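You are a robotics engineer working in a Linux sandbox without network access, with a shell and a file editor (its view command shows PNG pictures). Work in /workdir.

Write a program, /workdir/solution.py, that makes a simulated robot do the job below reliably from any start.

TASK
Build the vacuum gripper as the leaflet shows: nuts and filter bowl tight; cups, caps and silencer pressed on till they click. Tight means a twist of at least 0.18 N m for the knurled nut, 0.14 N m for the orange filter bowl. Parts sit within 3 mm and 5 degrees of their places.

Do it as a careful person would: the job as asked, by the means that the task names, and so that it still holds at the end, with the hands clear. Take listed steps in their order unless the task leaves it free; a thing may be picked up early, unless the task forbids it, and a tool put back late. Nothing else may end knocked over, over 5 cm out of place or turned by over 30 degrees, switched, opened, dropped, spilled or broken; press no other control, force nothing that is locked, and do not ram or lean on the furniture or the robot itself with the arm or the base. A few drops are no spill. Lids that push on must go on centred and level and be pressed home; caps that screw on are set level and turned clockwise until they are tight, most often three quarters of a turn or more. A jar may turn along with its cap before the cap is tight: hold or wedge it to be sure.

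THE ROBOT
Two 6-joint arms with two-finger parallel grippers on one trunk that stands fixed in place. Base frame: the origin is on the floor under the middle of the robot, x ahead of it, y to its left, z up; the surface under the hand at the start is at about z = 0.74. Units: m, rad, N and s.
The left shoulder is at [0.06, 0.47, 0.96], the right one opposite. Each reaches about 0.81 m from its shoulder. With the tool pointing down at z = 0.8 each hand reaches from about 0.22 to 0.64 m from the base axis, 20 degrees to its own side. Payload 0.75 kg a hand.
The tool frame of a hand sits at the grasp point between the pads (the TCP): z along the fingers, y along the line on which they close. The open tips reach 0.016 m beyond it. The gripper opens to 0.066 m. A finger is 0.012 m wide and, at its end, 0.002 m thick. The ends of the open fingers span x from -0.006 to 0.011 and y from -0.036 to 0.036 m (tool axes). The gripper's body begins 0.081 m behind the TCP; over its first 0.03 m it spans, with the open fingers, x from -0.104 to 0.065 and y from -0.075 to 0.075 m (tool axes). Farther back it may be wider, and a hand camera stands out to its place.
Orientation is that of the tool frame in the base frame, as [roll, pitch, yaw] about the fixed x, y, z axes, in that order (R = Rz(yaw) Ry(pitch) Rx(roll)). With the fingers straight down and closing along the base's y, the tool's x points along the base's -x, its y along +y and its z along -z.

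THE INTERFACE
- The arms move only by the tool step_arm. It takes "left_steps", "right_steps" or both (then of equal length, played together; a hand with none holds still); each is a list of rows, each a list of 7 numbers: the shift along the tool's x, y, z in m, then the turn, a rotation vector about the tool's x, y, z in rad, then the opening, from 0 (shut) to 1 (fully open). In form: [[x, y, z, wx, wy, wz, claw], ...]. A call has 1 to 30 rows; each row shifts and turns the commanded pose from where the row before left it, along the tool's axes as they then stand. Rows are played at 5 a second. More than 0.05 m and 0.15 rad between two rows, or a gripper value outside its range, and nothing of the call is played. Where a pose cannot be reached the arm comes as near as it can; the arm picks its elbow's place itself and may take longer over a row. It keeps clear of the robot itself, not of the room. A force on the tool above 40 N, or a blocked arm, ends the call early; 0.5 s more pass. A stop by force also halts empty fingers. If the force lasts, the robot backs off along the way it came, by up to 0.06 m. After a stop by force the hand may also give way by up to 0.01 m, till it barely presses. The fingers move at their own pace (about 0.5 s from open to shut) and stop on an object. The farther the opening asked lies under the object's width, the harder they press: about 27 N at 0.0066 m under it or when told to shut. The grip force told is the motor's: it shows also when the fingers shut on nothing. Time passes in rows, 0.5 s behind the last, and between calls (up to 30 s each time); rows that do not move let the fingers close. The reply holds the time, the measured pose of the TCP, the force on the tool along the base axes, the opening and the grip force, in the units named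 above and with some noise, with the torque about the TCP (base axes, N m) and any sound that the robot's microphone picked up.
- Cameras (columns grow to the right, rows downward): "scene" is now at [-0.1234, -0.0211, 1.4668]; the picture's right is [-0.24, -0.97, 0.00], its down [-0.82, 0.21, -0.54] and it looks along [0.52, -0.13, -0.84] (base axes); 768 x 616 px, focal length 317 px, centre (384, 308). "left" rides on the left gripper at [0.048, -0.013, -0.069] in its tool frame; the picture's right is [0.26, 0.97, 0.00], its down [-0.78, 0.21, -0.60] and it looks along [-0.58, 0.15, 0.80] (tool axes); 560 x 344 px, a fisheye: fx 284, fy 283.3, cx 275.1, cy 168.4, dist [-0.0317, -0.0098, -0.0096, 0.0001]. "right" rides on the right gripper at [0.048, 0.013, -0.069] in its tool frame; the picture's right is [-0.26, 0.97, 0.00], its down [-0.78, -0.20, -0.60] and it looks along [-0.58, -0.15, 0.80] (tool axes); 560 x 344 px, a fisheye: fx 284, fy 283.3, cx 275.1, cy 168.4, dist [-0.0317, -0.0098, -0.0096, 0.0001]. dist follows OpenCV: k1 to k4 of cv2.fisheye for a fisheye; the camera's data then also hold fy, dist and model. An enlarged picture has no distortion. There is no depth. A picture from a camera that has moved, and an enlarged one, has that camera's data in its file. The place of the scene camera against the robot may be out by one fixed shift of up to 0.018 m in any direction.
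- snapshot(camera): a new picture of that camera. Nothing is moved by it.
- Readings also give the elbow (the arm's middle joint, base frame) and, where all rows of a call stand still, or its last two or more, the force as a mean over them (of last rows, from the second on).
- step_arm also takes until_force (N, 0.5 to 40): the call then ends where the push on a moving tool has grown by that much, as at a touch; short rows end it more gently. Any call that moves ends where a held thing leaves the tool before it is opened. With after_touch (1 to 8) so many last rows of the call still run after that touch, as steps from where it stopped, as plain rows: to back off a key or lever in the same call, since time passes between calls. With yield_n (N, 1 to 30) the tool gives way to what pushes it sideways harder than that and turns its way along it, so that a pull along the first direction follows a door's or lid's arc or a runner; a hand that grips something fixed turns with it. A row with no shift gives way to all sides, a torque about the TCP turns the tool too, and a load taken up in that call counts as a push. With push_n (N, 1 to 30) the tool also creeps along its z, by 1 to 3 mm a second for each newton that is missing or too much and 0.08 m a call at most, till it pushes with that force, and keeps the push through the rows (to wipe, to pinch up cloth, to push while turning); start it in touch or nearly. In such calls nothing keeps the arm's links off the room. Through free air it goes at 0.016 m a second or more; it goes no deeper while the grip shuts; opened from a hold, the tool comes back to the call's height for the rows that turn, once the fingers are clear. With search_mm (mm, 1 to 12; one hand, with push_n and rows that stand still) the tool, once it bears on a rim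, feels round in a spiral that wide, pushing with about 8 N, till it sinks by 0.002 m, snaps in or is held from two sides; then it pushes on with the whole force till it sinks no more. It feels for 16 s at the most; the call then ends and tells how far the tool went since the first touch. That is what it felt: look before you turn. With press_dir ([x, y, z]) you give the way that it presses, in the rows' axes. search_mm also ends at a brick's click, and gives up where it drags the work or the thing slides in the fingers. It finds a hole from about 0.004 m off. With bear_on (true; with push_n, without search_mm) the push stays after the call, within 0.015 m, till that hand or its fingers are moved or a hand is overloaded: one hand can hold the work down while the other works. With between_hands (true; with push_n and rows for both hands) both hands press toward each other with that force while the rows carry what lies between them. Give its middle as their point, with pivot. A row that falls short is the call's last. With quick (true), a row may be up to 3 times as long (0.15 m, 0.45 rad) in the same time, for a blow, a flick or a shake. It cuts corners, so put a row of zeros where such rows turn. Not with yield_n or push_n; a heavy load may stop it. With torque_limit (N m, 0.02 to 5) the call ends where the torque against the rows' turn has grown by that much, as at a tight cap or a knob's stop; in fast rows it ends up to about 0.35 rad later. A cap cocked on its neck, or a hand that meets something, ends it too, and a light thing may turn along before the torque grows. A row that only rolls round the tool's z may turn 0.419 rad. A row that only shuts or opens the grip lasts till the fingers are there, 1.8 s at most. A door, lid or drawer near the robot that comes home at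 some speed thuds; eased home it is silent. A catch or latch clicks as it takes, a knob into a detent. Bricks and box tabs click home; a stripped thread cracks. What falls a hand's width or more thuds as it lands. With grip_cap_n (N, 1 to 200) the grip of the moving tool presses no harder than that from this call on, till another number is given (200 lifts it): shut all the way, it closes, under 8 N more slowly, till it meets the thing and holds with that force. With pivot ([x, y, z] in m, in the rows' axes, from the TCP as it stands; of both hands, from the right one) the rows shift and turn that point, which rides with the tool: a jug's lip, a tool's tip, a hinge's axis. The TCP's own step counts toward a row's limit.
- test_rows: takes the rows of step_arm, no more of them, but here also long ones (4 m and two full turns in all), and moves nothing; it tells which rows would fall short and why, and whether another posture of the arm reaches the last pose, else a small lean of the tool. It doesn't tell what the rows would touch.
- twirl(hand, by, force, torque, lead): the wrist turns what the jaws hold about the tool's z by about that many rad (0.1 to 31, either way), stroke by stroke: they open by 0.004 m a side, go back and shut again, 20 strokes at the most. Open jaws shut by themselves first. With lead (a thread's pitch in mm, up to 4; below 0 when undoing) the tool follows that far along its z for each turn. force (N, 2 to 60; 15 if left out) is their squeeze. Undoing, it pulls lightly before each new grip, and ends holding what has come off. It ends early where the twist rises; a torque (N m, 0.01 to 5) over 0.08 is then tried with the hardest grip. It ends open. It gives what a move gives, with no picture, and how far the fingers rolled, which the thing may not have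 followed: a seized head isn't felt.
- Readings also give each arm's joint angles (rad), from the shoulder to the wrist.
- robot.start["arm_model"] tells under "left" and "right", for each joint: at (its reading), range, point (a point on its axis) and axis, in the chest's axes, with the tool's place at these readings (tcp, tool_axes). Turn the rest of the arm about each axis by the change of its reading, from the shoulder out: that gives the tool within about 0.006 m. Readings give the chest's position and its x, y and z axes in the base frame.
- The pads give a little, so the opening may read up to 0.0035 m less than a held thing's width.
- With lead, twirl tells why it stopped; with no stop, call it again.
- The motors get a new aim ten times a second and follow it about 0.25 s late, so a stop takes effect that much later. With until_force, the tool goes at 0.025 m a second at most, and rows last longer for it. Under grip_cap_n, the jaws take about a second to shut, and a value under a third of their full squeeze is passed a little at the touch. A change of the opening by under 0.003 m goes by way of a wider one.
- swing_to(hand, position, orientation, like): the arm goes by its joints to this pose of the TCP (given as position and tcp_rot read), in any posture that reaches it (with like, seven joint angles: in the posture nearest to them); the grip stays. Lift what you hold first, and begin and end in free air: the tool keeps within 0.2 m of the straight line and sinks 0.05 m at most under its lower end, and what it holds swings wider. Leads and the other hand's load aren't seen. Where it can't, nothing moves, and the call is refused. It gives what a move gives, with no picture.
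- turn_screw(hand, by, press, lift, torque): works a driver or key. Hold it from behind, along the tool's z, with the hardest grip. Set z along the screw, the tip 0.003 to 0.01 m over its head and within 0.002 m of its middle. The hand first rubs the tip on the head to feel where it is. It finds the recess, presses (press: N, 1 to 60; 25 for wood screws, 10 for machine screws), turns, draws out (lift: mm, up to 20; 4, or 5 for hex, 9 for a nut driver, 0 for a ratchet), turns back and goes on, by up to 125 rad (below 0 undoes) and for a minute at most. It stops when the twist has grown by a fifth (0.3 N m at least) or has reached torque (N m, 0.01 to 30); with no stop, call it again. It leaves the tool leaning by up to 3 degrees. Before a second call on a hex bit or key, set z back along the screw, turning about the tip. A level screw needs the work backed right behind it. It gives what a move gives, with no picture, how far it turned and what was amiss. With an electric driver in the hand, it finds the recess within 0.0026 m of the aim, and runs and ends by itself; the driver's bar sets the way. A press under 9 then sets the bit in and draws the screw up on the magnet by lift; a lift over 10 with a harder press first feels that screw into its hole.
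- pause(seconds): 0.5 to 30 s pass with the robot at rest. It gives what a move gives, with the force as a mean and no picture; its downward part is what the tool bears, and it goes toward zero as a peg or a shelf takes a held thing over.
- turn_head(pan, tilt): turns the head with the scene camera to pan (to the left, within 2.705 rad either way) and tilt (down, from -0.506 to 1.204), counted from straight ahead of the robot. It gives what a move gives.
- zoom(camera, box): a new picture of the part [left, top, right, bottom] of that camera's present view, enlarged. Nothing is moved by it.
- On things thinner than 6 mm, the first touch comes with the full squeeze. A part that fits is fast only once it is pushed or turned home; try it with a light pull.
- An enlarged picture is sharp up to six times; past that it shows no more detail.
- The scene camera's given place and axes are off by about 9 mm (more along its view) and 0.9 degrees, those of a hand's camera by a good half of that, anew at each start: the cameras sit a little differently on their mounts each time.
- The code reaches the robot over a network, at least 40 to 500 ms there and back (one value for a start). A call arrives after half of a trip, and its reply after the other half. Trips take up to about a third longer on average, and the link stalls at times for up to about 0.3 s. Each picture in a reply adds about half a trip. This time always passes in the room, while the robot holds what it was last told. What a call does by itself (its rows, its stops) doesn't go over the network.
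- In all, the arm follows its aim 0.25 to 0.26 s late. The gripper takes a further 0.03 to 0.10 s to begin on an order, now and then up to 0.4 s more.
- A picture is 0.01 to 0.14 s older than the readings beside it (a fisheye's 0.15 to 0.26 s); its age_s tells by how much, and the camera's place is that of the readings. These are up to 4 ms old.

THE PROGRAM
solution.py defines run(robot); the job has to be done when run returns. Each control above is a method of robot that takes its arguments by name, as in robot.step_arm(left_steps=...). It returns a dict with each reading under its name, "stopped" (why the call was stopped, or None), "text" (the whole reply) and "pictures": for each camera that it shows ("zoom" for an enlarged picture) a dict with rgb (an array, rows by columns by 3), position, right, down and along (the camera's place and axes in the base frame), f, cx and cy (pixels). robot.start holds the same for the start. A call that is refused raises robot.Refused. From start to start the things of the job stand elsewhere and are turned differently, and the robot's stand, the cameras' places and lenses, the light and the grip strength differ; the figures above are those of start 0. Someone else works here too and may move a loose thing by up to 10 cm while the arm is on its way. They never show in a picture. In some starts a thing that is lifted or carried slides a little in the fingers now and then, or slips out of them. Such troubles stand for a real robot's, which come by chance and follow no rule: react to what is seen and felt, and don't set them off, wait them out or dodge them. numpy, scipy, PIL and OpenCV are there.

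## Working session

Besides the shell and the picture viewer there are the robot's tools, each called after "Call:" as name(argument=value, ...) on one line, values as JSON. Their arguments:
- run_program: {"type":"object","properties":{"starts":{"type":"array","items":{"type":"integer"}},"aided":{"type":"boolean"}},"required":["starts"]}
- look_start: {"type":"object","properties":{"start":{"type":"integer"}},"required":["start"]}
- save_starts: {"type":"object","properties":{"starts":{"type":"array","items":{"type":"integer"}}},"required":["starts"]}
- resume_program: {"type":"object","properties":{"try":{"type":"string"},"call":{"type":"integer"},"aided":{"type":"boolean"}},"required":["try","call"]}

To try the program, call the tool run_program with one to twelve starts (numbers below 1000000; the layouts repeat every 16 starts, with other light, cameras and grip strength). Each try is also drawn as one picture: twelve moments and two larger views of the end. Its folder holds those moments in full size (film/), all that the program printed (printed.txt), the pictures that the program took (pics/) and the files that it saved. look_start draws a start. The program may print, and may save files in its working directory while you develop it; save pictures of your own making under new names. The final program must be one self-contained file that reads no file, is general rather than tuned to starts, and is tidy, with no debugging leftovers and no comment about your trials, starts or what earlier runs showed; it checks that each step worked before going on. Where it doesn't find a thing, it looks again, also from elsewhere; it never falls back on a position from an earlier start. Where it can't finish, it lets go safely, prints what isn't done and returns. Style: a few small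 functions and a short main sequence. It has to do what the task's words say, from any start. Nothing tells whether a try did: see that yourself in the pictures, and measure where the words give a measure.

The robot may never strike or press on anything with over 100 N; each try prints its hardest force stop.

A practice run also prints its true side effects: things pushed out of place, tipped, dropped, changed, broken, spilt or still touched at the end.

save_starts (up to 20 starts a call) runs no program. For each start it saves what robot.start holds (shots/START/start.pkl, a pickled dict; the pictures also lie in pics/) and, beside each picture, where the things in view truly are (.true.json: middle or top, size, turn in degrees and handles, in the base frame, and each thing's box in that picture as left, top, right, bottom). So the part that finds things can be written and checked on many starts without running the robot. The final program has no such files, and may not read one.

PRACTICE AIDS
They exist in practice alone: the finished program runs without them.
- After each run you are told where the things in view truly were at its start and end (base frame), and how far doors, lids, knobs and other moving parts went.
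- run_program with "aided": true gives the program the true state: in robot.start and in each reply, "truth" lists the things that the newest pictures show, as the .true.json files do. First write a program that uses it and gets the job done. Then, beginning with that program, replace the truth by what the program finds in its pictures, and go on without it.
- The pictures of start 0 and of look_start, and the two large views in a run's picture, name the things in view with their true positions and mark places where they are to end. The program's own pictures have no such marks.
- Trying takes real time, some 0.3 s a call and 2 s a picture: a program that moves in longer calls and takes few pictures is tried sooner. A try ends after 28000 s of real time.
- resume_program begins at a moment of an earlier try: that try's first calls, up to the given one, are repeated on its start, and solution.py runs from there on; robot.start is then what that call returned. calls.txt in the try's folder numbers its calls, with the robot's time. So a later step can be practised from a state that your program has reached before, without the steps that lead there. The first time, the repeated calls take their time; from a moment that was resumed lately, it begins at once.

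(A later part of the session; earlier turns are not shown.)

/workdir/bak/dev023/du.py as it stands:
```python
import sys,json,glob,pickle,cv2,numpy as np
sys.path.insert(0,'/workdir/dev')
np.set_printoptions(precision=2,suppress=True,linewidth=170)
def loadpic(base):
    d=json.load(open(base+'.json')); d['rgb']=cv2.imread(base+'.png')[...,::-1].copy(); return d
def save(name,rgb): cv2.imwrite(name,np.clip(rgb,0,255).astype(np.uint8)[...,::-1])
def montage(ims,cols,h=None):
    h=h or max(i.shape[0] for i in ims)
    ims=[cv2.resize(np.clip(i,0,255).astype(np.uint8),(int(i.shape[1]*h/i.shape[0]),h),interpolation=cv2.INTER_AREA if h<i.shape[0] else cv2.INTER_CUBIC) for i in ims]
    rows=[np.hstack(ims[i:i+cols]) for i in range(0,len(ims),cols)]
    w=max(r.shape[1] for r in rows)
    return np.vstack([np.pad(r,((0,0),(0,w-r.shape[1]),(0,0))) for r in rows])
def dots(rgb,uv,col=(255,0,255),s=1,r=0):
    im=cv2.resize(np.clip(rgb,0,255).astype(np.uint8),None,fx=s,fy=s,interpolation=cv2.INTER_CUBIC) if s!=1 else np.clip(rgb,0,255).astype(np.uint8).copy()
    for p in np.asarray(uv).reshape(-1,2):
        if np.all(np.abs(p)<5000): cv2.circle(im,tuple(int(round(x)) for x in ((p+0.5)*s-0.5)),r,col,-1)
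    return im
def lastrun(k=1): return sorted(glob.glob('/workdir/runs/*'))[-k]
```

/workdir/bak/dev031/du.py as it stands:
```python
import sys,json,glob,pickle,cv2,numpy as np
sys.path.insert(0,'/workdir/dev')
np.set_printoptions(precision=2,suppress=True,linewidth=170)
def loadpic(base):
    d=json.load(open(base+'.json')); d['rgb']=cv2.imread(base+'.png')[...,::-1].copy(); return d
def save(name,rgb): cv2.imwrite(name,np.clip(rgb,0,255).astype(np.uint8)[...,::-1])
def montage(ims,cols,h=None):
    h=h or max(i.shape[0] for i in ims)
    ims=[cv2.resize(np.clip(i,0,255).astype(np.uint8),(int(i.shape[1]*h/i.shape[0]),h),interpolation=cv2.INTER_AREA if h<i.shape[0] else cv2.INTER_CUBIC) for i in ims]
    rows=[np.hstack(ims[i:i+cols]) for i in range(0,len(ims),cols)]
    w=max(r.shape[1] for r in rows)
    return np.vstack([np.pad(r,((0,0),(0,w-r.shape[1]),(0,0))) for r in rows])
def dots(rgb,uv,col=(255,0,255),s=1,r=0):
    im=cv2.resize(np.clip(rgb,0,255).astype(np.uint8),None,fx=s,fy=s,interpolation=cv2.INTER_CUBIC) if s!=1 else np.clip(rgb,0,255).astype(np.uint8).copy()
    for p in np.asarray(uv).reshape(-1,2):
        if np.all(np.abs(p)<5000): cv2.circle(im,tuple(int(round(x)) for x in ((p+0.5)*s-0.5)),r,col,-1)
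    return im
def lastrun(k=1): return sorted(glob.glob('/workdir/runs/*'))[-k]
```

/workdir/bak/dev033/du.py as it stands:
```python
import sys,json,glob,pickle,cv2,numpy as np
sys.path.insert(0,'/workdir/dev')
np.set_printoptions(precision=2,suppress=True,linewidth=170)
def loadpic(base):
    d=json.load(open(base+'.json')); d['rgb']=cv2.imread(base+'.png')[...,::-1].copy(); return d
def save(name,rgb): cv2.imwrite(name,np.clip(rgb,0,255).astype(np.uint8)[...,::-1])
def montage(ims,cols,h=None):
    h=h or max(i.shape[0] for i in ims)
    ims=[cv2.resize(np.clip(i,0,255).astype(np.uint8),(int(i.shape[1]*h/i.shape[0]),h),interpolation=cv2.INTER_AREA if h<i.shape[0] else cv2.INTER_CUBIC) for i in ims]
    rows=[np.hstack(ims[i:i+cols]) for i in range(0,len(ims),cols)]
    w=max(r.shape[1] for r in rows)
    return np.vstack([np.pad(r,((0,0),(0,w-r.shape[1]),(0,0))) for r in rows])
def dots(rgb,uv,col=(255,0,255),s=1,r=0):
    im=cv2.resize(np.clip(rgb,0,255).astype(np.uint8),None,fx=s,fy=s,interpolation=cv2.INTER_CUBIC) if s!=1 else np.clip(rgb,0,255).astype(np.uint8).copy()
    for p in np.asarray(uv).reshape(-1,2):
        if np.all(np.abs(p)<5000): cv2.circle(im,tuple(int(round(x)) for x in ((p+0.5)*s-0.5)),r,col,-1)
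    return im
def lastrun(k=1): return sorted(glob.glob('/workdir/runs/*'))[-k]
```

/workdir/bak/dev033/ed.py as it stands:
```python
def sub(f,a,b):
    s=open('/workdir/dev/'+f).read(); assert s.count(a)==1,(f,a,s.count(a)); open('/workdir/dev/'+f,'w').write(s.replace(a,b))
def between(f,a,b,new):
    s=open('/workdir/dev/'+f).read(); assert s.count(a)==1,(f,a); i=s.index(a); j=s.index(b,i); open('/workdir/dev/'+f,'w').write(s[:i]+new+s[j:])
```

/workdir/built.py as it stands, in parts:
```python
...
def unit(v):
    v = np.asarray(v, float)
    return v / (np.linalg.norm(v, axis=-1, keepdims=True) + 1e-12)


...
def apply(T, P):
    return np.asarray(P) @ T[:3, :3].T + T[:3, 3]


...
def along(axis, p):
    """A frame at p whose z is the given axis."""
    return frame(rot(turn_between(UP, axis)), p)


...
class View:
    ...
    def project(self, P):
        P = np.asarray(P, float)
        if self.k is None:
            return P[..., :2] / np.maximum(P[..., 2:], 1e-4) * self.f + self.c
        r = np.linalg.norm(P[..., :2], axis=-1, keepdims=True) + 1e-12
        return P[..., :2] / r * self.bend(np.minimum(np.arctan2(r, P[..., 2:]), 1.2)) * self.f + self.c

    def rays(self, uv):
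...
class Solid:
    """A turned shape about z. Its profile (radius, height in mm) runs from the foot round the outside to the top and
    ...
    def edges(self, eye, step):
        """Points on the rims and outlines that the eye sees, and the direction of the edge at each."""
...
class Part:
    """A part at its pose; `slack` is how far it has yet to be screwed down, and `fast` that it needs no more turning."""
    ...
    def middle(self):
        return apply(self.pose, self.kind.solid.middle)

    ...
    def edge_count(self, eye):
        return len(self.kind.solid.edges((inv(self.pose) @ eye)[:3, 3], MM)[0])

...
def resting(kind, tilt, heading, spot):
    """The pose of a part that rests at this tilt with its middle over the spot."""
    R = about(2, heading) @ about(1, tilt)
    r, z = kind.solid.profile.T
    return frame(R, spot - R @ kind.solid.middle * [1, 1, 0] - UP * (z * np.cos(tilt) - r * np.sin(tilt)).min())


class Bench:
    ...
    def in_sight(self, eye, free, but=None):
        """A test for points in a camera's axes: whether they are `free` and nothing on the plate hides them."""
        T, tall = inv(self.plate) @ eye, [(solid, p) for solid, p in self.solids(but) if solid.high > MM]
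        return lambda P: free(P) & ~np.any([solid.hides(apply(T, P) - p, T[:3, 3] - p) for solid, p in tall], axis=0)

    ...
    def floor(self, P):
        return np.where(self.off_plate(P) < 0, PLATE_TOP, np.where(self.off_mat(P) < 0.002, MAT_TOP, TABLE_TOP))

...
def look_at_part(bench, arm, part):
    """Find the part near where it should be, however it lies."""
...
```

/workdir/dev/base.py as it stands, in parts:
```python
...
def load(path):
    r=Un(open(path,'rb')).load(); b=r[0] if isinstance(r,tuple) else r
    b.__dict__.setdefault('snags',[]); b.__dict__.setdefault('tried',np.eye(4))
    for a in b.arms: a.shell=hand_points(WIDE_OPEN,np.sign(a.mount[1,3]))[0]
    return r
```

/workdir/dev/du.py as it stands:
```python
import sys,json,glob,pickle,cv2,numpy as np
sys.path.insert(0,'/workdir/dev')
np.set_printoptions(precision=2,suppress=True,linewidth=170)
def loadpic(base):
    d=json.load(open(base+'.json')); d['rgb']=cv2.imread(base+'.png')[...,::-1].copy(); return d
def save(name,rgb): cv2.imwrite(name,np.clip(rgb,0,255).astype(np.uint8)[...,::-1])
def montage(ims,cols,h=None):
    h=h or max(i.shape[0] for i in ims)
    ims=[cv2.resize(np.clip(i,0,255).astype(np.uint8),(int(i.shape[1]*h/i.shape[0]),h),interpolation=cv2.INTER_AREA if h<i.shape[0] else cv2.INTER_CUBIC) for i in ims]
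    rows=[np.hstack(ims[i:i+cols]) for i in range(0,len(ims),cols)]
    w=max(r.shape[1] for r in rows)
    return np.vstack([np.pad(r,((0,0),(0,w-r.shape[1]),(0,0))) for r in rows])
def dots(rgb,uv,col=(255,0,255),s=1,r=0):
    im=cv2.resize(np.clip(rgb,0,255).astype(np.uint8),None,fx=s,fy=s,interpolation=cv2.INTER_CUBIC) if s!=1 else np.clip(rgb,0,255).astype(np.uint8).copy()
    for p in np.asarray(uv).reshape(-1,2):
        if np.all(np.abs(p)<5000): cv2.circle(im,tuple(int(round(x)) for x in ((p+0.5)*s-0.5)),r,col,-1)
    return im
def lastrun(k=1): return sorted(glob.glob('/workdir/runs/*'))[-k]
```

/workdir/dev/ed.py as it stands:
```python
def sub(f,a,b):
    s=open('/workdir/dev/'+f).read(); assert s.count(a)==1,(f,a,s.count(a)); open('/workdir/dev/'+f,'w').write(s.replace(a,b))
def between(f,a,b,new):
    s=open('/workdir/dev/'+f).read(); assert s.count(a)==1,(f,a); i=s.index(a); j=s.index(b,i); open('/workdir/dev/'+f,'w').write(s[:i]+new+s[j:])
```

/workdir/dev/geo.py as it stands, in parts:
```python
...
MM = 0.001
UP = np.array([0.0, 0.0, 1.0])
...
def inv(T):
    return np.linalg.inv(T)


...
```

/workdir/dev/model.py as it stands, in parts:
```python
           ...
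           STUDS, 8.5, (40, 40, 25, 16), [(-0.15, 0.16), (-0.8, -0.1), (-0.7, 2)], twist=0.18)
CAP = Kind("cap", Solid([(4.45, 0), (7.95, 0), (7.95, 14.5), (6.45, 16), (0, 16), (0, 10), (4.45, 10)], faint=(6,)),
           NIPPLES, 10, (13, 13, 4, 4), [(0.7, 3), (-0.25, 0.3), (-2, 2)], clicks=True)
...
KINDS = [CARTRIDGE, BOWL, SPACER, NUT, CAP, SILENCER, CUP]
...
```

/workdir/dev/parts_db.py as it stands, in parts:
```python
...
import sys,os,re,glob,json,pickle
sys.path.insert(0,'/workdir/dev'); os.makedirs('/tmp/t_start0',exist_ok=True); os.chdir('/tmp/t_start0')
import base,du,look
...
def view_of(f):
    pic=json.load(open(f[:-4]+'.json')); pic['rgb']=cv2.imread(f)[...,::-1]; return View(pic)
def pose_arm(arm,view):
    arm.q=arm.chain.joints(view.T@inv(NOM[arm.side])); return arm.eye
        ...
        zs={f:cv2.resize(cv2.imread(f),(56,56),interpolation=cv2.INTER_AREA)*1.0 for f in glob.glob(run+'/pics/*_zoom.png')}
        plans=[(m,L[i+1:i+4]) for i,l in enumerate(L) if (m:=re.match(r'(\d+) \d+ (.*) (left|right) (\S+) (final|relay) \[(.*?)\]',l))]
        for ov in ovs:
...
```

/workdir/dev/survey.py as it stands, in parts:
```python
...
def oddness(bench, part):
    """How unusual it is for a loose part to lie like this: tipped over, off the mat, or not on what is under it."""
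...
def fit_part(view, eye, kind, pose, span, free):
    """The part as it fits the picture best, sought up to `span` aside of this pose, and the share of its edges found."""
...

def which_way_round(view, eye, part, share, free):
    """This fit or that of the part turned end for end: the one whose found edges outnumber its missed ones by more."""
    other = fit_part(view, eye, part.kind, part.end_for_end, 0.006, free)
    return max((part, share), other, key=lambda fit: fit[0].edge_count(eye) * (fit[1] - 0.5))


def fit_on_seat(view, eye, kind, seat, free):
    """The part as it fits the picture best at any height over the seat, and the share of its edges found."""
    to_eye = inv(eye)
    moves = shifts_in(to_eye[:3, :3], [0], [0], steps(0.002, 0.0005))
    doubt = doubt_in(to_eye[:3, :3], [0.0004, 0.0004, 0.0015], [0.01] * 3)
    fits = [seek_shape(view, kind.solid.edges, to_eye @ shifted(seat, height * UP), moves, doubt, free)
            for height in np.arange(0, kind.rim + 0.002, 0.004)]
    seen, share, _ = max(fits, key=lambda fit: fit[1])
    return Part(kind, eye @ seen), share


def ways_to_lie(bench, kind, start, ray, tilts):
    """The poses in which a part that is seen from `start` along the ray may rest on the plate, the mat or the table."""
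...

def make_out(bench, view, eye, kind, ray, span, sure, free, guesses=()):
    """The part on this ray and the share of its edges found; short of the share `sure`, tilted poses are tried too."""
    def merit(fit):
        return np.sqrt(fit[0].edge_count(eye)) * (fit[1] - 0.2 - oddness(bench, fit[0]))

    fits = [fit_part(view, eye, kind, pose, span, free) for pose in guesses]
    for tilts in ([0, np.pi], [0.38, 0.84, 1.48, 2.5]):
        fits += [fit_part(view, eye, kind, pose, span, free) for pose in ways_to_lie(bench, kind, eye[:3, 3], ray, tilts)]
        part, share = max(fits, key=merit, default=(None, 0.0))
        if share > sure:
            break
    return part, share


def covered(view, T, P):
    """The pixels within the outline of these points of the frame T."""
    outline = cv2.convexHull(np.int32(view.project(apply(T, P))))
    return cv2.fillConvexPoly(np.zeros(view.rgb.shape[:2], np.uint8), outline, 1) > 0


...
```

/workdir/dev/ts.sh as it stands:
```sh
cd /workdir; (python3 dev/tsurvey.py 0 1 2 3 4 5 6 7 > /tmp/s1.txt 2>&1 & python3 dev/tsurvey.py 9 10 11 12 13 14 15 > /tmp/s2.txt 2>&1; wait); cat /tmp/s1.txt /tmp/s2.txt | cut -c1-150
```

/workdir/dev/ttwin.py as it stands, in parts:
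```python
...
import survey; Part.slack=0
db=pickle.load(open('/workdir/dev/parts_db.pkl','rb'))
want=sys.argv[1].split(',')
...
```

```bash
cd /workdir; ls runs/034_start10/ov | grep part | tail -9 | tr '\n' ' '; ls runs/034_start39/ov | grep part | tail -9| tr '\n' ' '; ls runs/034_start10/cp | tail -22 | tr '\n' ' '; python3 -c "
import sys; sys.path.insert(0,'dev')
import du,cv2,glob
fs=[]
for r,ns in (('10',(1330,1344)),('39',(1510,1525,1577)),('44',(1688,1714))):
    for n in ns:
        c=sorted(glob.glob(f'runs/034_start{r}/ov/*_part.jpg'),key=lambda f:abs(int(f.split('/')[-1][:4])-n)); fs.append(c[0])
print(fs)
du.save('/tmp/a.png',du.montage([cv2.imread(f)[...,::-1] for f in fs],4,420))
"
```

```text
1432_part.jpg 1460_part.jpg 1487_part.jpg 1537_part.jpg 1570_part.jpg 1624_part.jpg 1650_part.jpg 1686_part.jpg 1714_part.jpg 1510_part.jpg 1525_part.jpg 1548_part.jpg 1578_part.jpg 1602_part.jpg 1633_part.jpg 1664_part.jpg 1693_part.jpg 1725_part.jpg 1241_cap.pkl 1270_cap.pkl 1270_stock.pkl 1299_cap.pkl 1299_stock.pkl 1326_cap.pkl 1341_cap.pkl 1341_stock.pkl 1400_silencer.pkl 1429_silencer.pkl 1429_stock.pkl 1484_cup.pkl 1514_stock.pkl 1532_cup.pkl 1547_stock.pkl 1565_cup.pkl 1598_stock.pkl 1621_cup.pkl 1647_cup.pkl 1683_cup.pkl 1711_cup.pkl 1759_stock.pkl ['runs/034_start10/ov/1330_part.jpg', 'runs/034_start10/ov/1344_part.jpg', 'runs/034_start39/ov/1510_part.jpg', 'runs/034_start39/ov/1525_part.jpg', 'runs/034_start39/ov/1578_part.jpg', 'runs/034_start44/ov/1689_part.jpg', 'runs/034_start44/ov/1714_part.jpg']
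```

View /tmp/a.png

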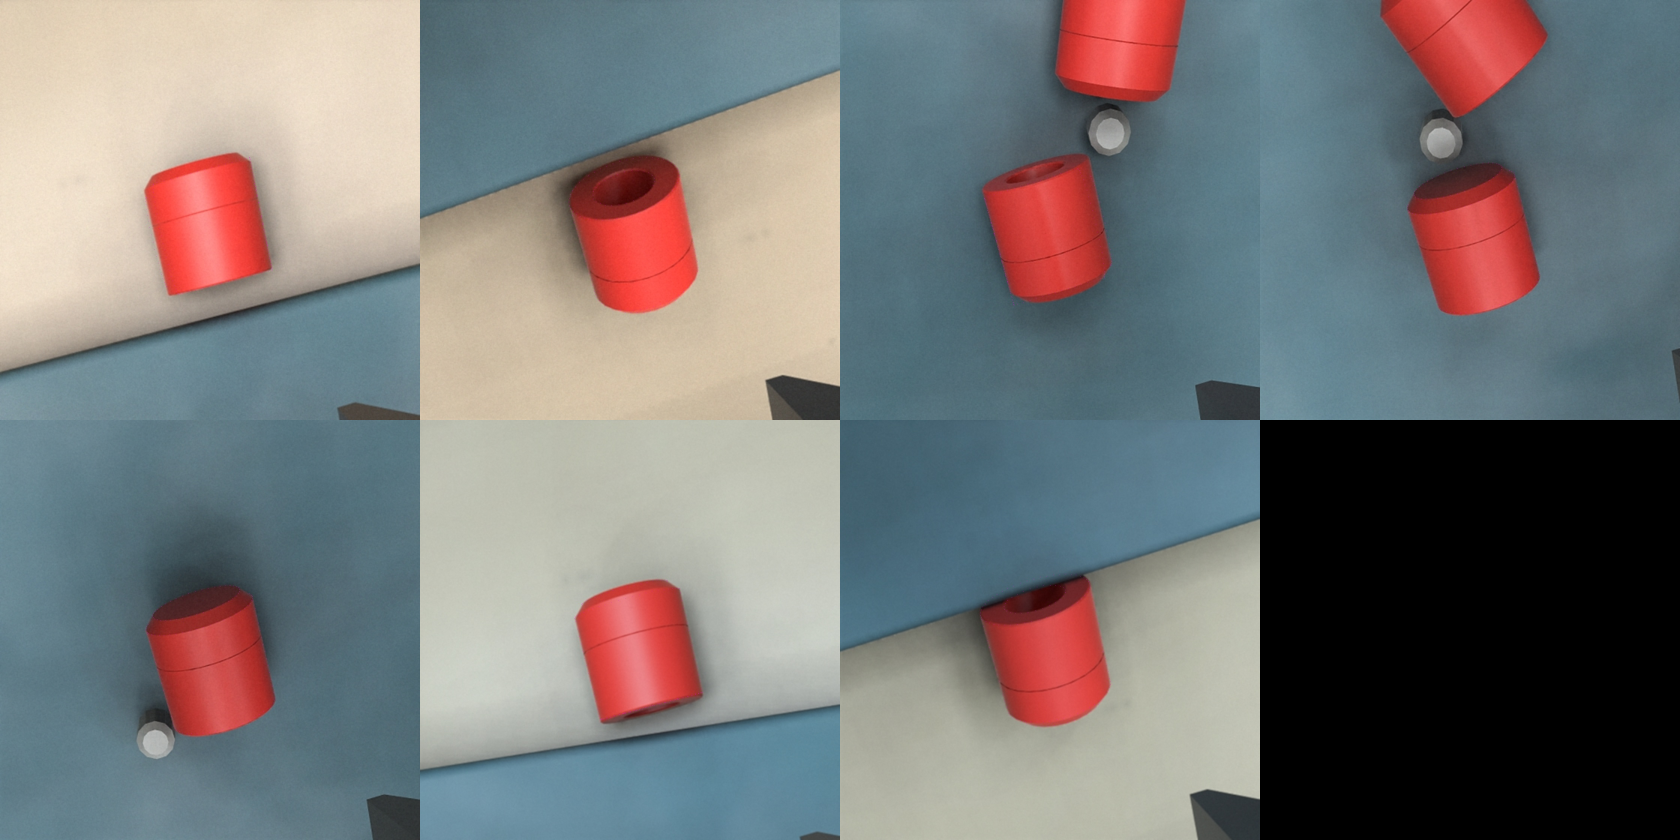

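```bash
cd /workdir/dev; python3 parts_db.py 034 /workdir/dev/parts_db34.pkl; cat > tmake.py <<'EOF'
"""Offline: the whole close look (make_out + twin) on saved pictures, with the logged guess."""
import sys; sys.path.insert(0,'/workdir/dev')
from parts_db import *
import survey; Part.slack=0
db=sum((pickle.load(open('/workdir/dev/'+f,'rb')) for f in ('parts_db.pkl','parts_db34.pkl')),[])
want=sys.argv[1].split(','); tilted=len(sys.argv)>2; ims=[]
for name,kn,side,cp,f,xy,line in db:
    if kn.split()[-1] not in want: continue
    m=re.findall(r'\[(.*?)\]',line); ax=unit(np.array(m[1].split(),float)); tt=re.search(r'tilt (\d+)',line)
    if tilted and ax[2]>0.99 and not (tt and int(tt[1])>5): continue
    b=base.load(cp); arm=[a for a in b.arms if a.side==side][0]; view=view_of(f); eye=pose_arm(arm,view)
    kind=[k for k in KINDS if k.name==kn][0]; arm.width=kind.width+JAW_ROOM; arm.load=None
    ray=eye[:3,:3]@view.rays(np.array(view.rgb.shape[1::-1])/2)
    pose=along(ax,np.zeros(3)); mid=apply(b.plate,np.r_[xy*MM,0]); 
    fl=b.floor(mid); h=Part(kind,resting(kind,np.arccos(np.clip(ax[2],-1,1)),0,fl*UP)).middle[2]
    mid=eye[:3,3]+ray*(h-eye[2,3])/ray[2]
    pose[:3,3]=mid-pose[:3,:3]@kind.solid.middle
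    arm.close_up=lambda *a: view; part=Part(kind,pose); out=[]; look.log=lambda *a: out.append(a); look.show=lambda *a:0; look.truth=lambda *a:''
    g=fit_part(view,eye,kind,pose,0.012,b.in_sight(eye,arm.sees))[1]
    try: look.look_at_part(b,arm,part)
    except Trouble as e: print('   ',e)
    print(f'{name:18s} {kn:8s} guess {ax} {g:.2f} -> {out[0][4]} {out[0][1]} | was [{m[2]}] {line.split()[2]} true tilt {tt and tt[1]}','<<<' if ax@out[0][4]<0.95 else '',flush=True)
    if tilted: T=inv(eye)@part.pose; ims.append(du.dots(view.rgb,view.project(apply(T,kind.solid.edges(inv(T)[:3,3],MM)[0])),(0,255,0),r=2))
if ims: du.save('/tmp/a.png',du.montage(ims,6,280))
EOF
python3 tmake.py cap t; python3 - <<'EOF'
import sys; sys.path.insert(0,'/workdir/dev')
from ed import *
sub('model.py','''Solid([(4.45, 0), (7.95, 0), (7.95, 14.5), (6.45, 16), (0, 16), (0, 10), (4.45, 10)], faint=(6,)),''','''Solid([(4.45, 0), (7.95, 0), (7.95, 10), (7.95, 14.5), (6.45, 16), (0, 16), (0, 10), (4.45, 10)], faint=(7,)),''')
EOF
echo; python3 tmake.py cap t
```

```text
156
023_start10:1002   cap      guess [1.   0.   0.05] 0.73 -> [ 1.   -0.    0.08] 0.7300000190734863 | was [ 1.   -0.    0.08] 0.73 true tilt 90 
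023_start10:1027   cap      guess [-0.5   0.87  0.  ] 0.78 -> [-0.5   0.87 -0.01] 0.7799999713897705 | was [-0.5   0.87 -0.01] 0.78 true tilt 90 
034_start10:1330   cap      guess [1.   0.01 0.05] 0.69 -> [-0.  1. -0.] 0.6800000071525574 | was [-0.  1. -0.] 0.67 true tilt 90 <<<
034_start10:1344   cap      guess [1.   0.01 0.05] 0.78 -> [1.   0.   0.04] 0.7799999713897705 | was [1.   0.   0.04] 0.78 true tilt 90 
034_start10:1372   cap      guess [0. 1. 0.] 0.77 -> [-0.02  1.   -0.01] 0.7699999809265137 | was [-0.01  1.   -0.01] 0.77 true tilt 90 
034_start39:1510   cap      guess [ 0.68 -0.73  0.06] 0.64 -> [-0.73 -0.68 -0.02] 0.699999988079071 | was [ 0.73  0.68 -0.09] 0.7 true tilt 90 <<<
034_start39:1525   cap      guess [ 0.35 -0.93  0.05] 0.83 -> [ 0.36 -0.93  0.  ] 0.8299999833106995 | was [ 0.36 -0.93  0.  ] 0.83 true tilt 90 
034_start39:1548   cap      guess [0. 1. 0.] 0.83 -> [ 0.    1.   -0.01] 0.8299999833106995 | was [ 0.    1.   -0.01] 0.84 true tilt 90 
034_start39:1578   cap      guess [ 0.68 -0.73  0.05] 0.79 -> [ 0.68 -0.73  0.  ] 0.7900000214576721 | was [ 0.68 -0.73  0.  ] 0.79 true tilt 90 
034_start39:1602   cap      guess [0. 1. 0.] 0.84 -> [ 0.01  1.   -0.01] 0.8399999737739563 | was [ 0.01  1.   -0.01] 0.84 true tilt 90 
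034_start44:1689   cap      guess [0.99 0.09 0.05] 0.72 -> [0.99 0.09 0.08] 0.7200000286102295 | was [0.99 0.08 0.08] 0.71 true tilt 90 
034_start44:1714   cap      guess [ 1.   -0.    0.06] 0.76 -> [ 1.   -0.01  0.06] 0.7599999904632568 | was [ 1.   -0.01  0.06] 0.76 true tilt 90 
034_start44:1739   cap      guess [-0.5   0.87  0.  ] 0.76 -> [-0.51  0.86 -0.01] 0.7599999904632568 | was [-0.51  0.86 -0.01] 0.76 true tilt 90 
    the cap is not where it was
034_start6:1611    cap      guess [-0.68 -0.27  0.68] 0.16 -> [-0.73  0.67 -0.11] 0.2800000011920929 | was [-0.7  -0.68 -0.21] 0.25 true tilt 0 <<<
    the cap is not where it was
034_start6:1637    cap      guess [ 1.   -0.01  0.09] 0.12 -> [-0.91 -0.41 -0.13] 0.30000001192092896 | was [-0.89 -0.44 -0.14] 0.26 true tilt 0 <<<
    the cap is not where it was
034_start6:1728    cap      guess [-0.92 -0.37  0.08] 0.11 -> [-0.4  -0.91  0.08] 0.11999999731779099 | was [-0.4  -0.91  0.07] 0.12 true tilt 0 <<<

023_start10:1002   cap      guess [1.   0.   0.05] 0.73 -> [ 1.   -0.    0.08] 0.7300000190734863 | was [ 1.   -0.    0.08] 0.73 true tilt 90 
023_start10:1027   cap      guess [-0.5   0.87  0.  ] 0.70 -> [-0.5   0.87 -0.01] 0.699999988079071 | was [-0.5   0.87 -0.01] 0.78 true tilt 90 
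034_start10:1330   cap      guess [1.   0.01 0.05] 0.68 -> [-1.   -0.01  0.  ] 0.7200000286102295 | was [-0.  1. -0.] 0.67 true tilt 90 <<<
034_start10:1344   cap      guess [1.   0.01 0.05] 0.80 -> [1.   0.   0.04] 0.800000011920929 | was [1.   0.   0.04] 0.78 true tilt 90 
034_start10:1372   cap      guess [0. 1. 0.] 0.68 -> [-0.02  1.   -0.01] 0.6899999976158142 | was [-0.01  1.   -0.01] 0.77 true tilt 90 
034_start39:1510   cap      guess [ 0.68 -0.73  0.06] 0.62 -> [-0.68  0.73 -0.1 ] 0.6600000262260437 | was [ 0.73  0.68 -0.09] 0.7 true tilt 90 <<<
034_start39:1525   cap      guess [ 0.35 -0.93  0.05] 0.73 -> [ 0.36 -0.93  0.  ] 0.7300000190734863 | was [ 0.36 -0.93  0.  ] 0.83 true tilt 90 
034_start39:1548   cap      guess [0. 1. 0.] 0.75 -> [ 0.    1.   -0.01] 0.75 | was [ 0.    1.   -0.01] 0.84 true tilt 90 
034_start39:1578   cap      guess [ 0.68 -0.73  0.05] 0.69 -> [ 0.68 -0.73 -0.  ] 0.6899999976158142 | was [ 0.68 -0.73  0.  ] 0.79 true tilt 90 
034_start39:1602   cap      guess [0. 1. 0.] 0.76 -> [ 0.01  1.   -0.01] 0.7599999904632568 | was [ 0.01  1.   -0.01] 0.84 true tilt 90 
034_start44:1689   cap      guess [0.99 0.09 0.05] 0.69 -> [0.99 0.09 0.08] 0.6899999976158142 | was [0.99 0.08 0.08] 0.71 true tilt 90 
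034_start44:1714   cap      guess [ 1.   -0.    0.06] 0.76 -> [ 1.   -0.01  0.06] 0.7599999904632568 | was [ 1.   -0.01  0.06] 0.76 true tilt 90 
034_start44:1739   cap      guess [-0.5   0.87  0.  ] 0.68 -> [-0.51  0.86 -0.01] 0.6800000071525574 | was [-0.51  0.86 -0.01] 0.76 true tilt 90 
    the cap is not where it was
034_start6:1611    cap      guess [-0.68 -0.27  0.68] 0.17 -> [-0.92  0.36 -0.15] 0.2199999988079071 | was [-0.7  -0.68 -0.21] 0.25 true tilt 0 <<<
    the cap is not where it was
034_start6:1637    cap      guess [ 1.   -0.01  0.09] 0.10 -> [-0. -0. -1.] 0.1599999964237213 | was [-0.89 -0.44 -0.14] 0.26 true tilt 0 <<<
    the cap is not where it was
034_start6:1728    cap      guess [-0.92 -0.37  0.08] 0.09 -> [ 0.  0. -1.] 0.07000000029802322 | was [-0.4  -0.91  0.07] 0.12 true tilt 0 <<<
```

View /tmp/a.png

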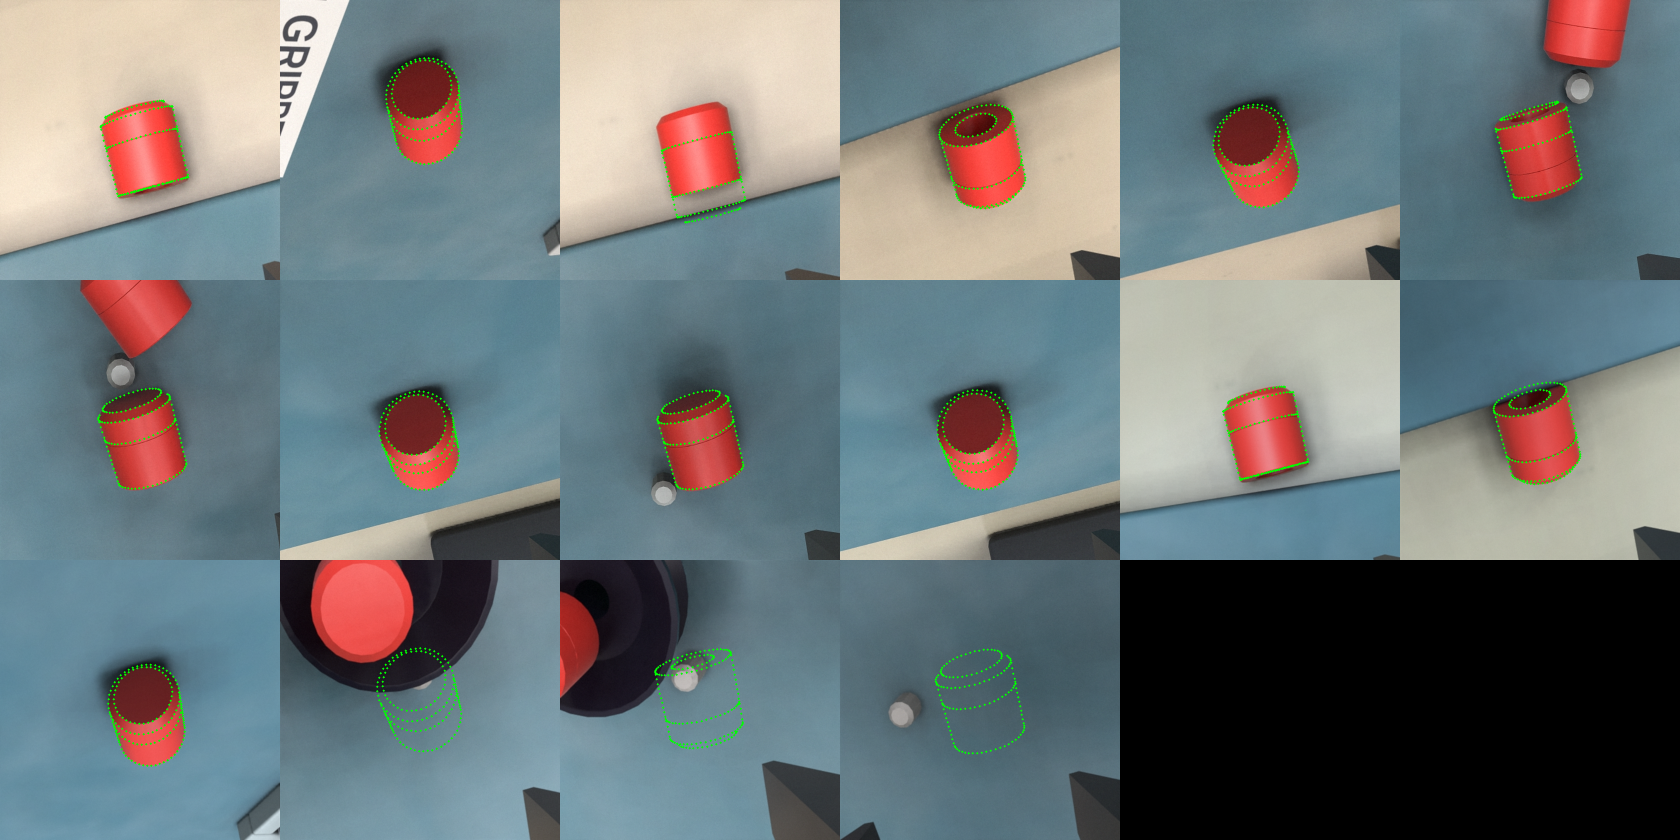

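```bash
cd /workdir/dev; python3 - <<'EOF'
import sys; sys.path.insert(0,'/workdir/dev')
from ed import *
sub('model.py','''Solid([(4.45, 0), (7.95, 0), (7.95, 10), (7.95, 14.5), (6.45, 16), (0, 16), (0, 10), (4.45, 10)], faint=(7,)),''','''Solid([(4.45, 0), (7.95, 0), (7.95, 14.5), (6.45, 16), (0, 16), (0, 10), (4.45, 10)], faint=(6,)),''')
between('survey.py','def make_out(','def covered(','''def make_out(bench, view, eye, kind, ray, span, sure, free, guesses=()):
    """The part on this ray and the share of its edges found; short of the share `sure`, tilted poses are tried too.
    A guess gives way only to a clearly better fit."""
    def merit(fit):
        return np.sqrt(fit[0].edge_count(eye)) * (fit[1] - 0.2 - oddness(bench, fit[0]) + 0.1 * (fit in fits[:len(guesses)]))

    fits = [fit_part(view, eye, kind, pose, span, free) for pose in guesses]
    for tilts in ([0, np.pi], [0.38, 0.84, 1.48, 2.5]):
        fits += [fit_part(view, eye, kind, pose, span, free) for pose in ways_to_lie(bench, kind, eye[:3, 3], ray, tilts)]
        part, share = max(fits, key=merit, default=(None, 0.0))
        if share > sure:
            break
    return part, share


''')
between('survey.py','def which_way_round(','def fit_on_seat(','''def which_way_round(view, eye, part, share, free):
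    """This fit, or that of the part turned end for end if its found edges outnumber its missed ones by clearly more."""
    other = fit_part(view, eye, part.kind, part.end_for_end, 0.006, free)
    return max((part, share), other, key=lambda fit: fit[0].edge_count(eye) * (fit[1] - 0.5) - 10 * (fit is other))


''')
EOF
sed -i "s/{out\[0\]\[1\]} |/{out[0][1]:.2f} |/" tmake.py
python3 tmake.py cap,bowl,silencer,cartridge t > /tmp/o1 & python3 tmake.py nut,cup,spacer t > /tmp/o2; wait; cat /tmp/o1 /tmp/o2 | grep -v "^   " | cut -c1-170
```

```text
023_start1:141     filter cartridge guess [-0.02  1.    0.06] 0.53 -> [-0.02  0.99  0.11] 0.53 | was [1.  0.  0.1] 0.54 true tilt 15 
023_start1:144     filter cartridge guess [1.  0.  0.1] 0.38 -> [ 0.99 -0.05  0.09] 0.38 | was [-0.04  0.99  0.1 ] 0.42 true tilt 15 
023_start1:163     filter cartridge guess [0.99 0.01 0.1 ] 0.17 -> [0.   1.   0.08] 0.60 | was [0.   1.   0.08] 0.59 true tilt 15 <<<
023_start1:166     filter cartridge guess [0.   1.   0.08] 0.32 -> [ 0.01 -0.    1.  ] 0.43 | was [0. 0. 1.] 0.44 true tilt 15 <<<
023_start1:180     filter cartridge guess [ 0.   -1.    0.04] 0.53 -> [-0.01 -0.99  0.15] 0.53 | was [-0.01 -0.99  0.16] 0.53 true tilt 15 
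023_start1:195     filter cartridge guess [-0.   -1.    0.05] 0.51 -> [-0.02 -0.99  0.15] 0.51 | was [-0.02 -0.99  0.17] 0.52 true tilt 15 
023_start1:213     filter cartridge guess [-0.2   0.17  0.96] 0.87 -> [-0.13  0.26  0.96] 0.87 | was [-0.13  0.28  0.95] 0.89 true tilt 15 
023_start10:111    filter bowl guess [0.04 1.   0.  ] 0.84 -> [ 0.05  1.   -0.  ] 0.84 | was [ 0.04  1.   -0.  ] 0.83 true tilt 90 
023_start10:1002   cap      guess [1.   0.   0.05] 0.73 -> [ 1.   -0.    0.08] 0.73 | was [ 1.   -0.    0.08] 0.73 true tilt 90 
023_start10:1027   cap      guess [-0.5   0.87  0.  ] 0.78 -> [-0.5   0.87 -0.01] 0.78 | was [-0.5   0.87 -0.01] 0.78 true tilt 90 
034_start10:124    filter bowl guess [0.04 1.   0.  ] 0.84 -> [ 0.05  1.   -0.  ] 0.84 | was [ 0.05  1.   -0.  ] 0.84 true tilt 90 
034_start10:154    filter bowl guess [ 0.34 -0.94 -0.02] 0.93 -> [ 0.34 -0.94 -0.03] 0.93 | was [ 0.34 -0.94 -0.03] 0.93 true tilt 91 
034_start10:1330   cap      guess [1.   0.01 0.05] 0.69 -> [1.   0.01 0.  ] 0.69 | was [-0.  1. -0.] 0.67 true tilt 90 
034_start10:1344   cap      guess [1.   0.01 0.05] 0.78 -> [1.   0.   0.04] 0.78 | was [1.   0.   0.04] 0.78 true tilt 90 
034_start10:1372   cap      guess [0. 1. 0.] 0.77 -> [-0.02  1.   -0.01] 0.77 | was [-0.01  1.   -0.01] 0.77 true tilt 90 
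034_start10:1432   silencer guess [ 0.92  0.39 -0.01] 0.60 -> [ 0.92  0.4  -0.03] 0.60 | was [ 0.92  0.4  -0.02] 0.59 true tilt None 
034_start10:1460   silencer guess [ 0.5  -0.87  0.  ] 0.76 -> [ 0.5  -0.87  0.01] 0.76 | was [ 0.5  -0.87  0.01] 0.76 true tilt None 
034_start39:161    filter cartridge guess [-0.02  1.    0.07] 0.32 -> [0.03 1.   0.04] 0.32 | was [0.28 0.7  0.65] 0.32 true tilt 90 
034_start39:184    filter cartridge guess [-0.72 -0.    0.7 ] 0.05 -> [-0.05 -1.    0.09] 0.34 | was [-0.05 -0.99  0.09] 0.35 true tilt 90 <<<
034_start39:199    filter cartridge guess [ 0.02 -0.99  0.1 ] 0.71 -> [ 0.1  -0.99  0.07] 0.71 | was [ 0.1 -1.   0. ] 0.87 true tilt 90 
034_start39:202    filter cartridge guess [ 0.1 -1.   0. ] 0.89 -> [ 0.09 -1.    0.  ] 0.89 | was [ 0.09 -1.    0.  ] 0.88 true tilt 90 
034_start39:228    filter cartridge guess [-0.87 -0.5   0.  ] 0.76 -> [0.87 0.5  0.07] 0.76 | was [ 0.86  0.5  -0.  ] 0.84 true tilt 90 <<<
034_start39:232    filter cartridge guess [ 0.86  0.5  -0.  ] 0.88 -> [ 0.86  0.5  -0.  ] 0.88 | was [ 0.86  0.5  -0.  ] 0.88 true tilt 90 
034_start39:1510   cap      guess [ 0.68 -0.73  0.06] 0.64 -> [-0.68  0.73 -0.1 ] 0.77 | was [ 0.73  0.68 -0.09] 0.7 true tilt 90 <<<
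034_start39:1525   cap      guess [ 0.35 -0.93  0.05] 0.83 -> [ 0.36 -0.93  0.  ] 0.83 | was [ 0.36 -0.93  0.  ] 0.83 true tilt 90 
034_start39:1548   cap      guess [0. 1. 0.] 0.83 -> [ 0.    1.   -0.01] 0.83 | was [ 0.    1.   -0.01] 0.84 true tilt 90 
034_start39:1578   cap      guess [ 0.68 -0.73  0.05] 0.79 -> [ 0.68 -0.73  0.  ] 0.79 | was [ 0.68 -0.73  0.  ] 0.79 true tilt 90 
034_start39:1602   cap      guess [0. 1. 0.] 0.84 -> [ 0.01  1.   -0.01] 0.84 | was [ 0.01  1.   -0.01] 0.84 true tilt 90 
034_start44:167    filter bowl guess [-0.  0. -1.] 0.81 -> [-0.01  0.   -1.  ] 0.81 | was [-0.01  0.   -1.  ] 0.81 true tilt 180 
034_start44:196    filter bowl guess [-0.87 -0.5   0.  ] 0.82 -> [-0.86 -0.5  -0.02] 0.82 | was [-0.86 -0.5  -0.02] 0.81 true tilt 91 
034_start44:1689   cap      guess [0.99 0.09 0.05] 0.72 -> [0.99 0.09 0.08] 0.72 | was [0.99 0.08 0.08] 0.71 true tilt 90 
034_start44:1714   cap      guess [ 1.   -0.    0.06] 0.76 -> [ 1.   -0.01  0.06] 0.76 | was [ 1.   -0.01  0.06] 0.76 true tilt 90 
034_start44:1739   cap      guess [-0.5   0.87  0.  ] 0.76 -> [-0.51  0.86 -0.01] 0.76 | was [-0.51  0.86 -0.01] 0.76 true tilt 90 
034_start6:94      filter cartridge guess [ 0.7  -0.71 -0.12] 0.80 -> [ 0.62 -0.77 -0.12] 0.80 | was [ 0.62 -0.77 -0.12] 0.79 true tilt 90 
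034_start6:122     filter cartridge guess [-0. -1.  0.] 0.83 -> [ 0.   -1.    0.01] 0.83 | was [ 0.   -1.    0.01] 0.83 true tilt 90 
034_start6:142     filter cartridge guess [-0.52  0.54  0.66] 0.32 -> [ 0.02  1.   -0.  ] 0.94 | was [ 0.02  1.   -0.  ] 0.94 true tilt 90 <<<
034_start6:145     filter cartridge guess [ 0.02  1.   -0.  ] 0.86 -> [-0.02 -1.    0.01] 0.86 | was [-0.02 -1.    0.01] 0.86 true tilt 90 <<<
034_start6:148     filter cartridge guess [-0.02 -1.    0.01] 0.88 -> [0.02 1.   0.  ] 0.88 | was [0.02 1.   0.  ] 0.89 true tilt 90 <<<
034_start6:152     filter cartridge guess [0.02 1.   0.  ] 0.86 -> [0.02 1.   0.  ] 0.86 | was [0.02 1.   0.  ] 0.86 true tilt 90 
034_start6:250     filter bowl guess [-0.86  0.5   0.1 ] 0.81 -> [-0.84  0.55 -0.03] 0.81 | was [-0.84  0.55 -0.03] 0.8 true tilt 91 
034_start6:253     filter bowl guess [-0.84  0.55 -0.03] 0.80 -> [-0.84  0.55 -0.03] 0.80 | was [-0.83  0.55 -0.03] 0.79 true tilt 91 
034_start6:1611    cap      guess [-0.68 -0.27  0.68] 0.16 -> [ 0.71 -0.7   0.12] 0.21 | was [-0.7  -0.68 -0.21] 0.25 true tilt 0 <<<
034_start6:1637    cap      guess [ 1.   -0.01  0.09] 0.12 -> [0.92 0.36 0.16] 0.28 | was [-0.89 -0.44 -0.14] 0.26 true tilt 0 <<<
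034_start6:1728    cap      guess [-0.92 -0.37  0.08] 0.11 -> [-0.92 -0.38  0.08] 0.11 | was [-0.4  -0.91  0.07] 0.12 true tilt 0 
023_start1:575     spacer   guess [1.   0.   0.07] 0.94 -> [1.   0.   0.06] 0.94 | was [ 1.   -0.    0.06] 0.92 true tilt 90 
023_start1:604     spacer   guess [-0.87 -0.5   0.  ] 0.79 -> [ 0.86  0.51 -0.  ] 0.79 | was [ 0.86  0.51 -0.  ] 0.79 true tilt 90 <<<
023_start1:611     spacer   guess [ 0.86  0.51 -0.  ] 0.83 -> [0.86 0.51 0.01] 0.83 | was [0.86 0.51 0.01] 0.81 true tilt 90 
024_start2:958     nut      guess [ 0.71 -0.01  0.71] 0.86 -> [ 0.59 -0.01  0.81] 0.86 | was [ 0.59 -0.01  0.81] 0.9 true tilt 36 
024_start6:1221    cup      guess [0.78 0.05 0.62] 0.58 -> [0.81 0.05 0.58] 0.58 | was [0.81 0.05 0.58] 0.58 true tilt 54 
031_start37:459    spacer   guess [0.71 0.02 0.7 ] 0.21 -> [-0. -0.  1.] 0.65 | was [-0. -0.  1.] 0.65 true tilt None <<<
031_start41:315    spacer   guess [ 1.   -0.03  0.06] 0.79 -> [ 1.   -0.02  0.06] 0.79 | was [ 1.   -0.03  0.06] 0.79 true tilt None 
031_start41:343    spacer   guess [-0.87 -0.5   0.  ] 0.84 -> [ 0.87  0.49 -0.01] 0.84 | was [ 0.87  0.49 -0.01] 0.83 true tilt None <<<
031_start41:349    spacer   guess [ 0.87  0.49 -0.01] 0.84 -> [0.87 0.5  0.  ] 0.84 | was [0.87 0.49 0.  ] 0.83 true tilt None 
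032_start44:403    nut      guess [ 0.29 -0.02  0.96] 0.74 -> [0.26 0.   0.96] 0.74 | was [ 0.26 -0.01  0.96] 0.76 true tilt None 
032_start47:393    nut      guess [0.01 0.69 0.72] 0.87 -> [0.02 0.68 0.74] 0.87 | was [0.02 0.68 0.73] 0.86 true tilt None 
034_start10:567    nut      guess [ 0. -0.  1.] 0.72 -> [ 0. -0. -1.] 0.90 | was [ 0. -0. -1.] 0.9 true tilt 180 <<<
034_start10:570    nut      guess [ 0. -0. -1.] 0.87 -> [-0.  0. -1.] 0.87 | was [-0.  0. -1.] 0.87 true tilt 180 
034_start10:598    nut      guess [0.87 0.5  0.  ] 0.81 -> [ 0.87  0.49 -0.01] 0.81 | was [ 0.87  0.48 -0.01] 0.79 true tilt 90 
034_start10:1537   cup      guess [-0.24  0.12  0.96] 0.18 -> [-0.26  0.09  0.96] 0.18 | was [-0.01 -0.99  0.16] 0.28 true tilt 1 
034_start10:1714   cup      guess [0.84 0.52 0.15] 0.59 -> [0.84 0.52 0.15] 0.59 | was [0.84 0.52 0.15] 0.58 true tilt 81 
034_start39:659    nut      guess [0.36 0.03 0.93] 0.75 -> [0.57 0.   0.82] 0.75 | was [ 0.59 -0.02  0.81] 0.83 true tilt 35 
034_start39:662    nut      guess [ 0.59 -0.02  0.81] 0.87 -> [ 0.58 -0.01  0.81] 0.87 | was [ 0.59 -0.01  0.81] 0.86 true tilt 35 
034_start39:1045   nut      guess [ 0. -0.  1.] 0.71 -> [-0.  0. -1.] 0.93 | was [-0.  0. -1.] 0.92 true tilt 180 <<<
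034_start39:1049   nut      guess [-0.  0. -1.] 0.89 -> [-0.  0. -1.] 0.89 | was [-0.01  0.   -1.  ] 0.92 true tilt 180 
034_start39:1074   nut      guess [-0. -1.  0.] 0.81 -> [ 0. -1. -0.] 0.81 | was [ 0. -1. -0.] 0.81 true tilt 90 
034_start39:1282   nut      guess [0. 0. 1.] 0.71 -> [ 0.  0. -1.] 0.89 | was [ 0.  0. -1.] 0.89 true tilt 180 <<<
034_start39:1286   nut      guess [ 0.  0. -1.] 0.84 -> [-0.    0.01 -1.  ] 0.84 | was [-0.  0. -1.] 0.84 true tilt 180 
034_start39:1312   nut      guess [0. 1. 0.] 0.82 -> [-0.01  1.    0.  ] 0.82 | was [-0.  1. -0.] 0.89 true tilt 90 
034_start44:611    nut      guess [ 0.29 -0.02  0.96] 0.70 -> [ 0.16 -0.02  0.99] 0.70 | was [ 0.05 -0.08  1.  ] 0.68 true tilt 16 
034_start44:615    nut      guess [ 0.05 -0.08  1.  ] 0.36 -> [0.28 0.   0.96] 0.93 | was [0.28 0.   0.96] 0.93 true tilt 16 
034_start44:619    nut      guess [0.28 0.   0.96] 0.71 -> [0.19 0.04 0.98] 0.71 | was [0.17 0.01 0.99] 0.72 true tilt 16 
034_start44:2050   cup      guess [0.6  0.52 0.61] 0.60 -> [0.6  0.51 0.61] 0.60 | was [0.6  0.51 0.62] 0.61 true tilt 52 
034_start6:733     nut      guess [0. 0. 1.] 0.69 -> [ 0.  0. -1.] 0.86 | was [ 0.  0. -1.] 0.86 true tilt 180 <<<
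034_start6:737     nut      guess [ 0.  0. -1.] 0.88 -> [ 0.  0. -1.] 0.88 | was [ 0.  0. -1.] 0.9 true tilt 180 
034_start6:763     nut      guess [-0.87  0.5   0.  ] 0.84 -> [-0.86  0.5  -0.01] 0.84 | was [-0.86  0.5  -0.01] 0.82 true tilt 90 
034_start6:1333    nut      guess [-0.76  0.65  0.  ] 0.85 -> [-0.78  0.62 -0.01] 0.85 | was [-0.78  0.62 -0.01] 0.85 true tilt 90 
034_start6:1888    cup      guess [ 0.26 -0.75  0.61] 0.52 -> [ 0.26 -0.75  0.61] 0.52 | was [ 0.25 -0.75  0.61] 0.5 true tilt 52 
034_start6:1916    cup      guess [0.78 0.04 0.62] 0.35 -> [0.79 0.05 0.61] 0.35 | was [0.81 0.06 0.58] 0.55 true tilt 54 
034_start6:1947    cup      guess [ 0.46 -0.87  0.19] 0.12 -> [ 0.12 -0.8   0.59] 0.46 | was [ 0.11 -0.8   0.59] 0.46 true tilt 54 <<<
034_start6:1950    cup      guess [ 0.11 -0.8   0.59] 0.62 -> [ 0.12 -0.8   0.58] 0.62 | was [ 0.12 -0.8   0.58] 0.62 true tilt 54 
```

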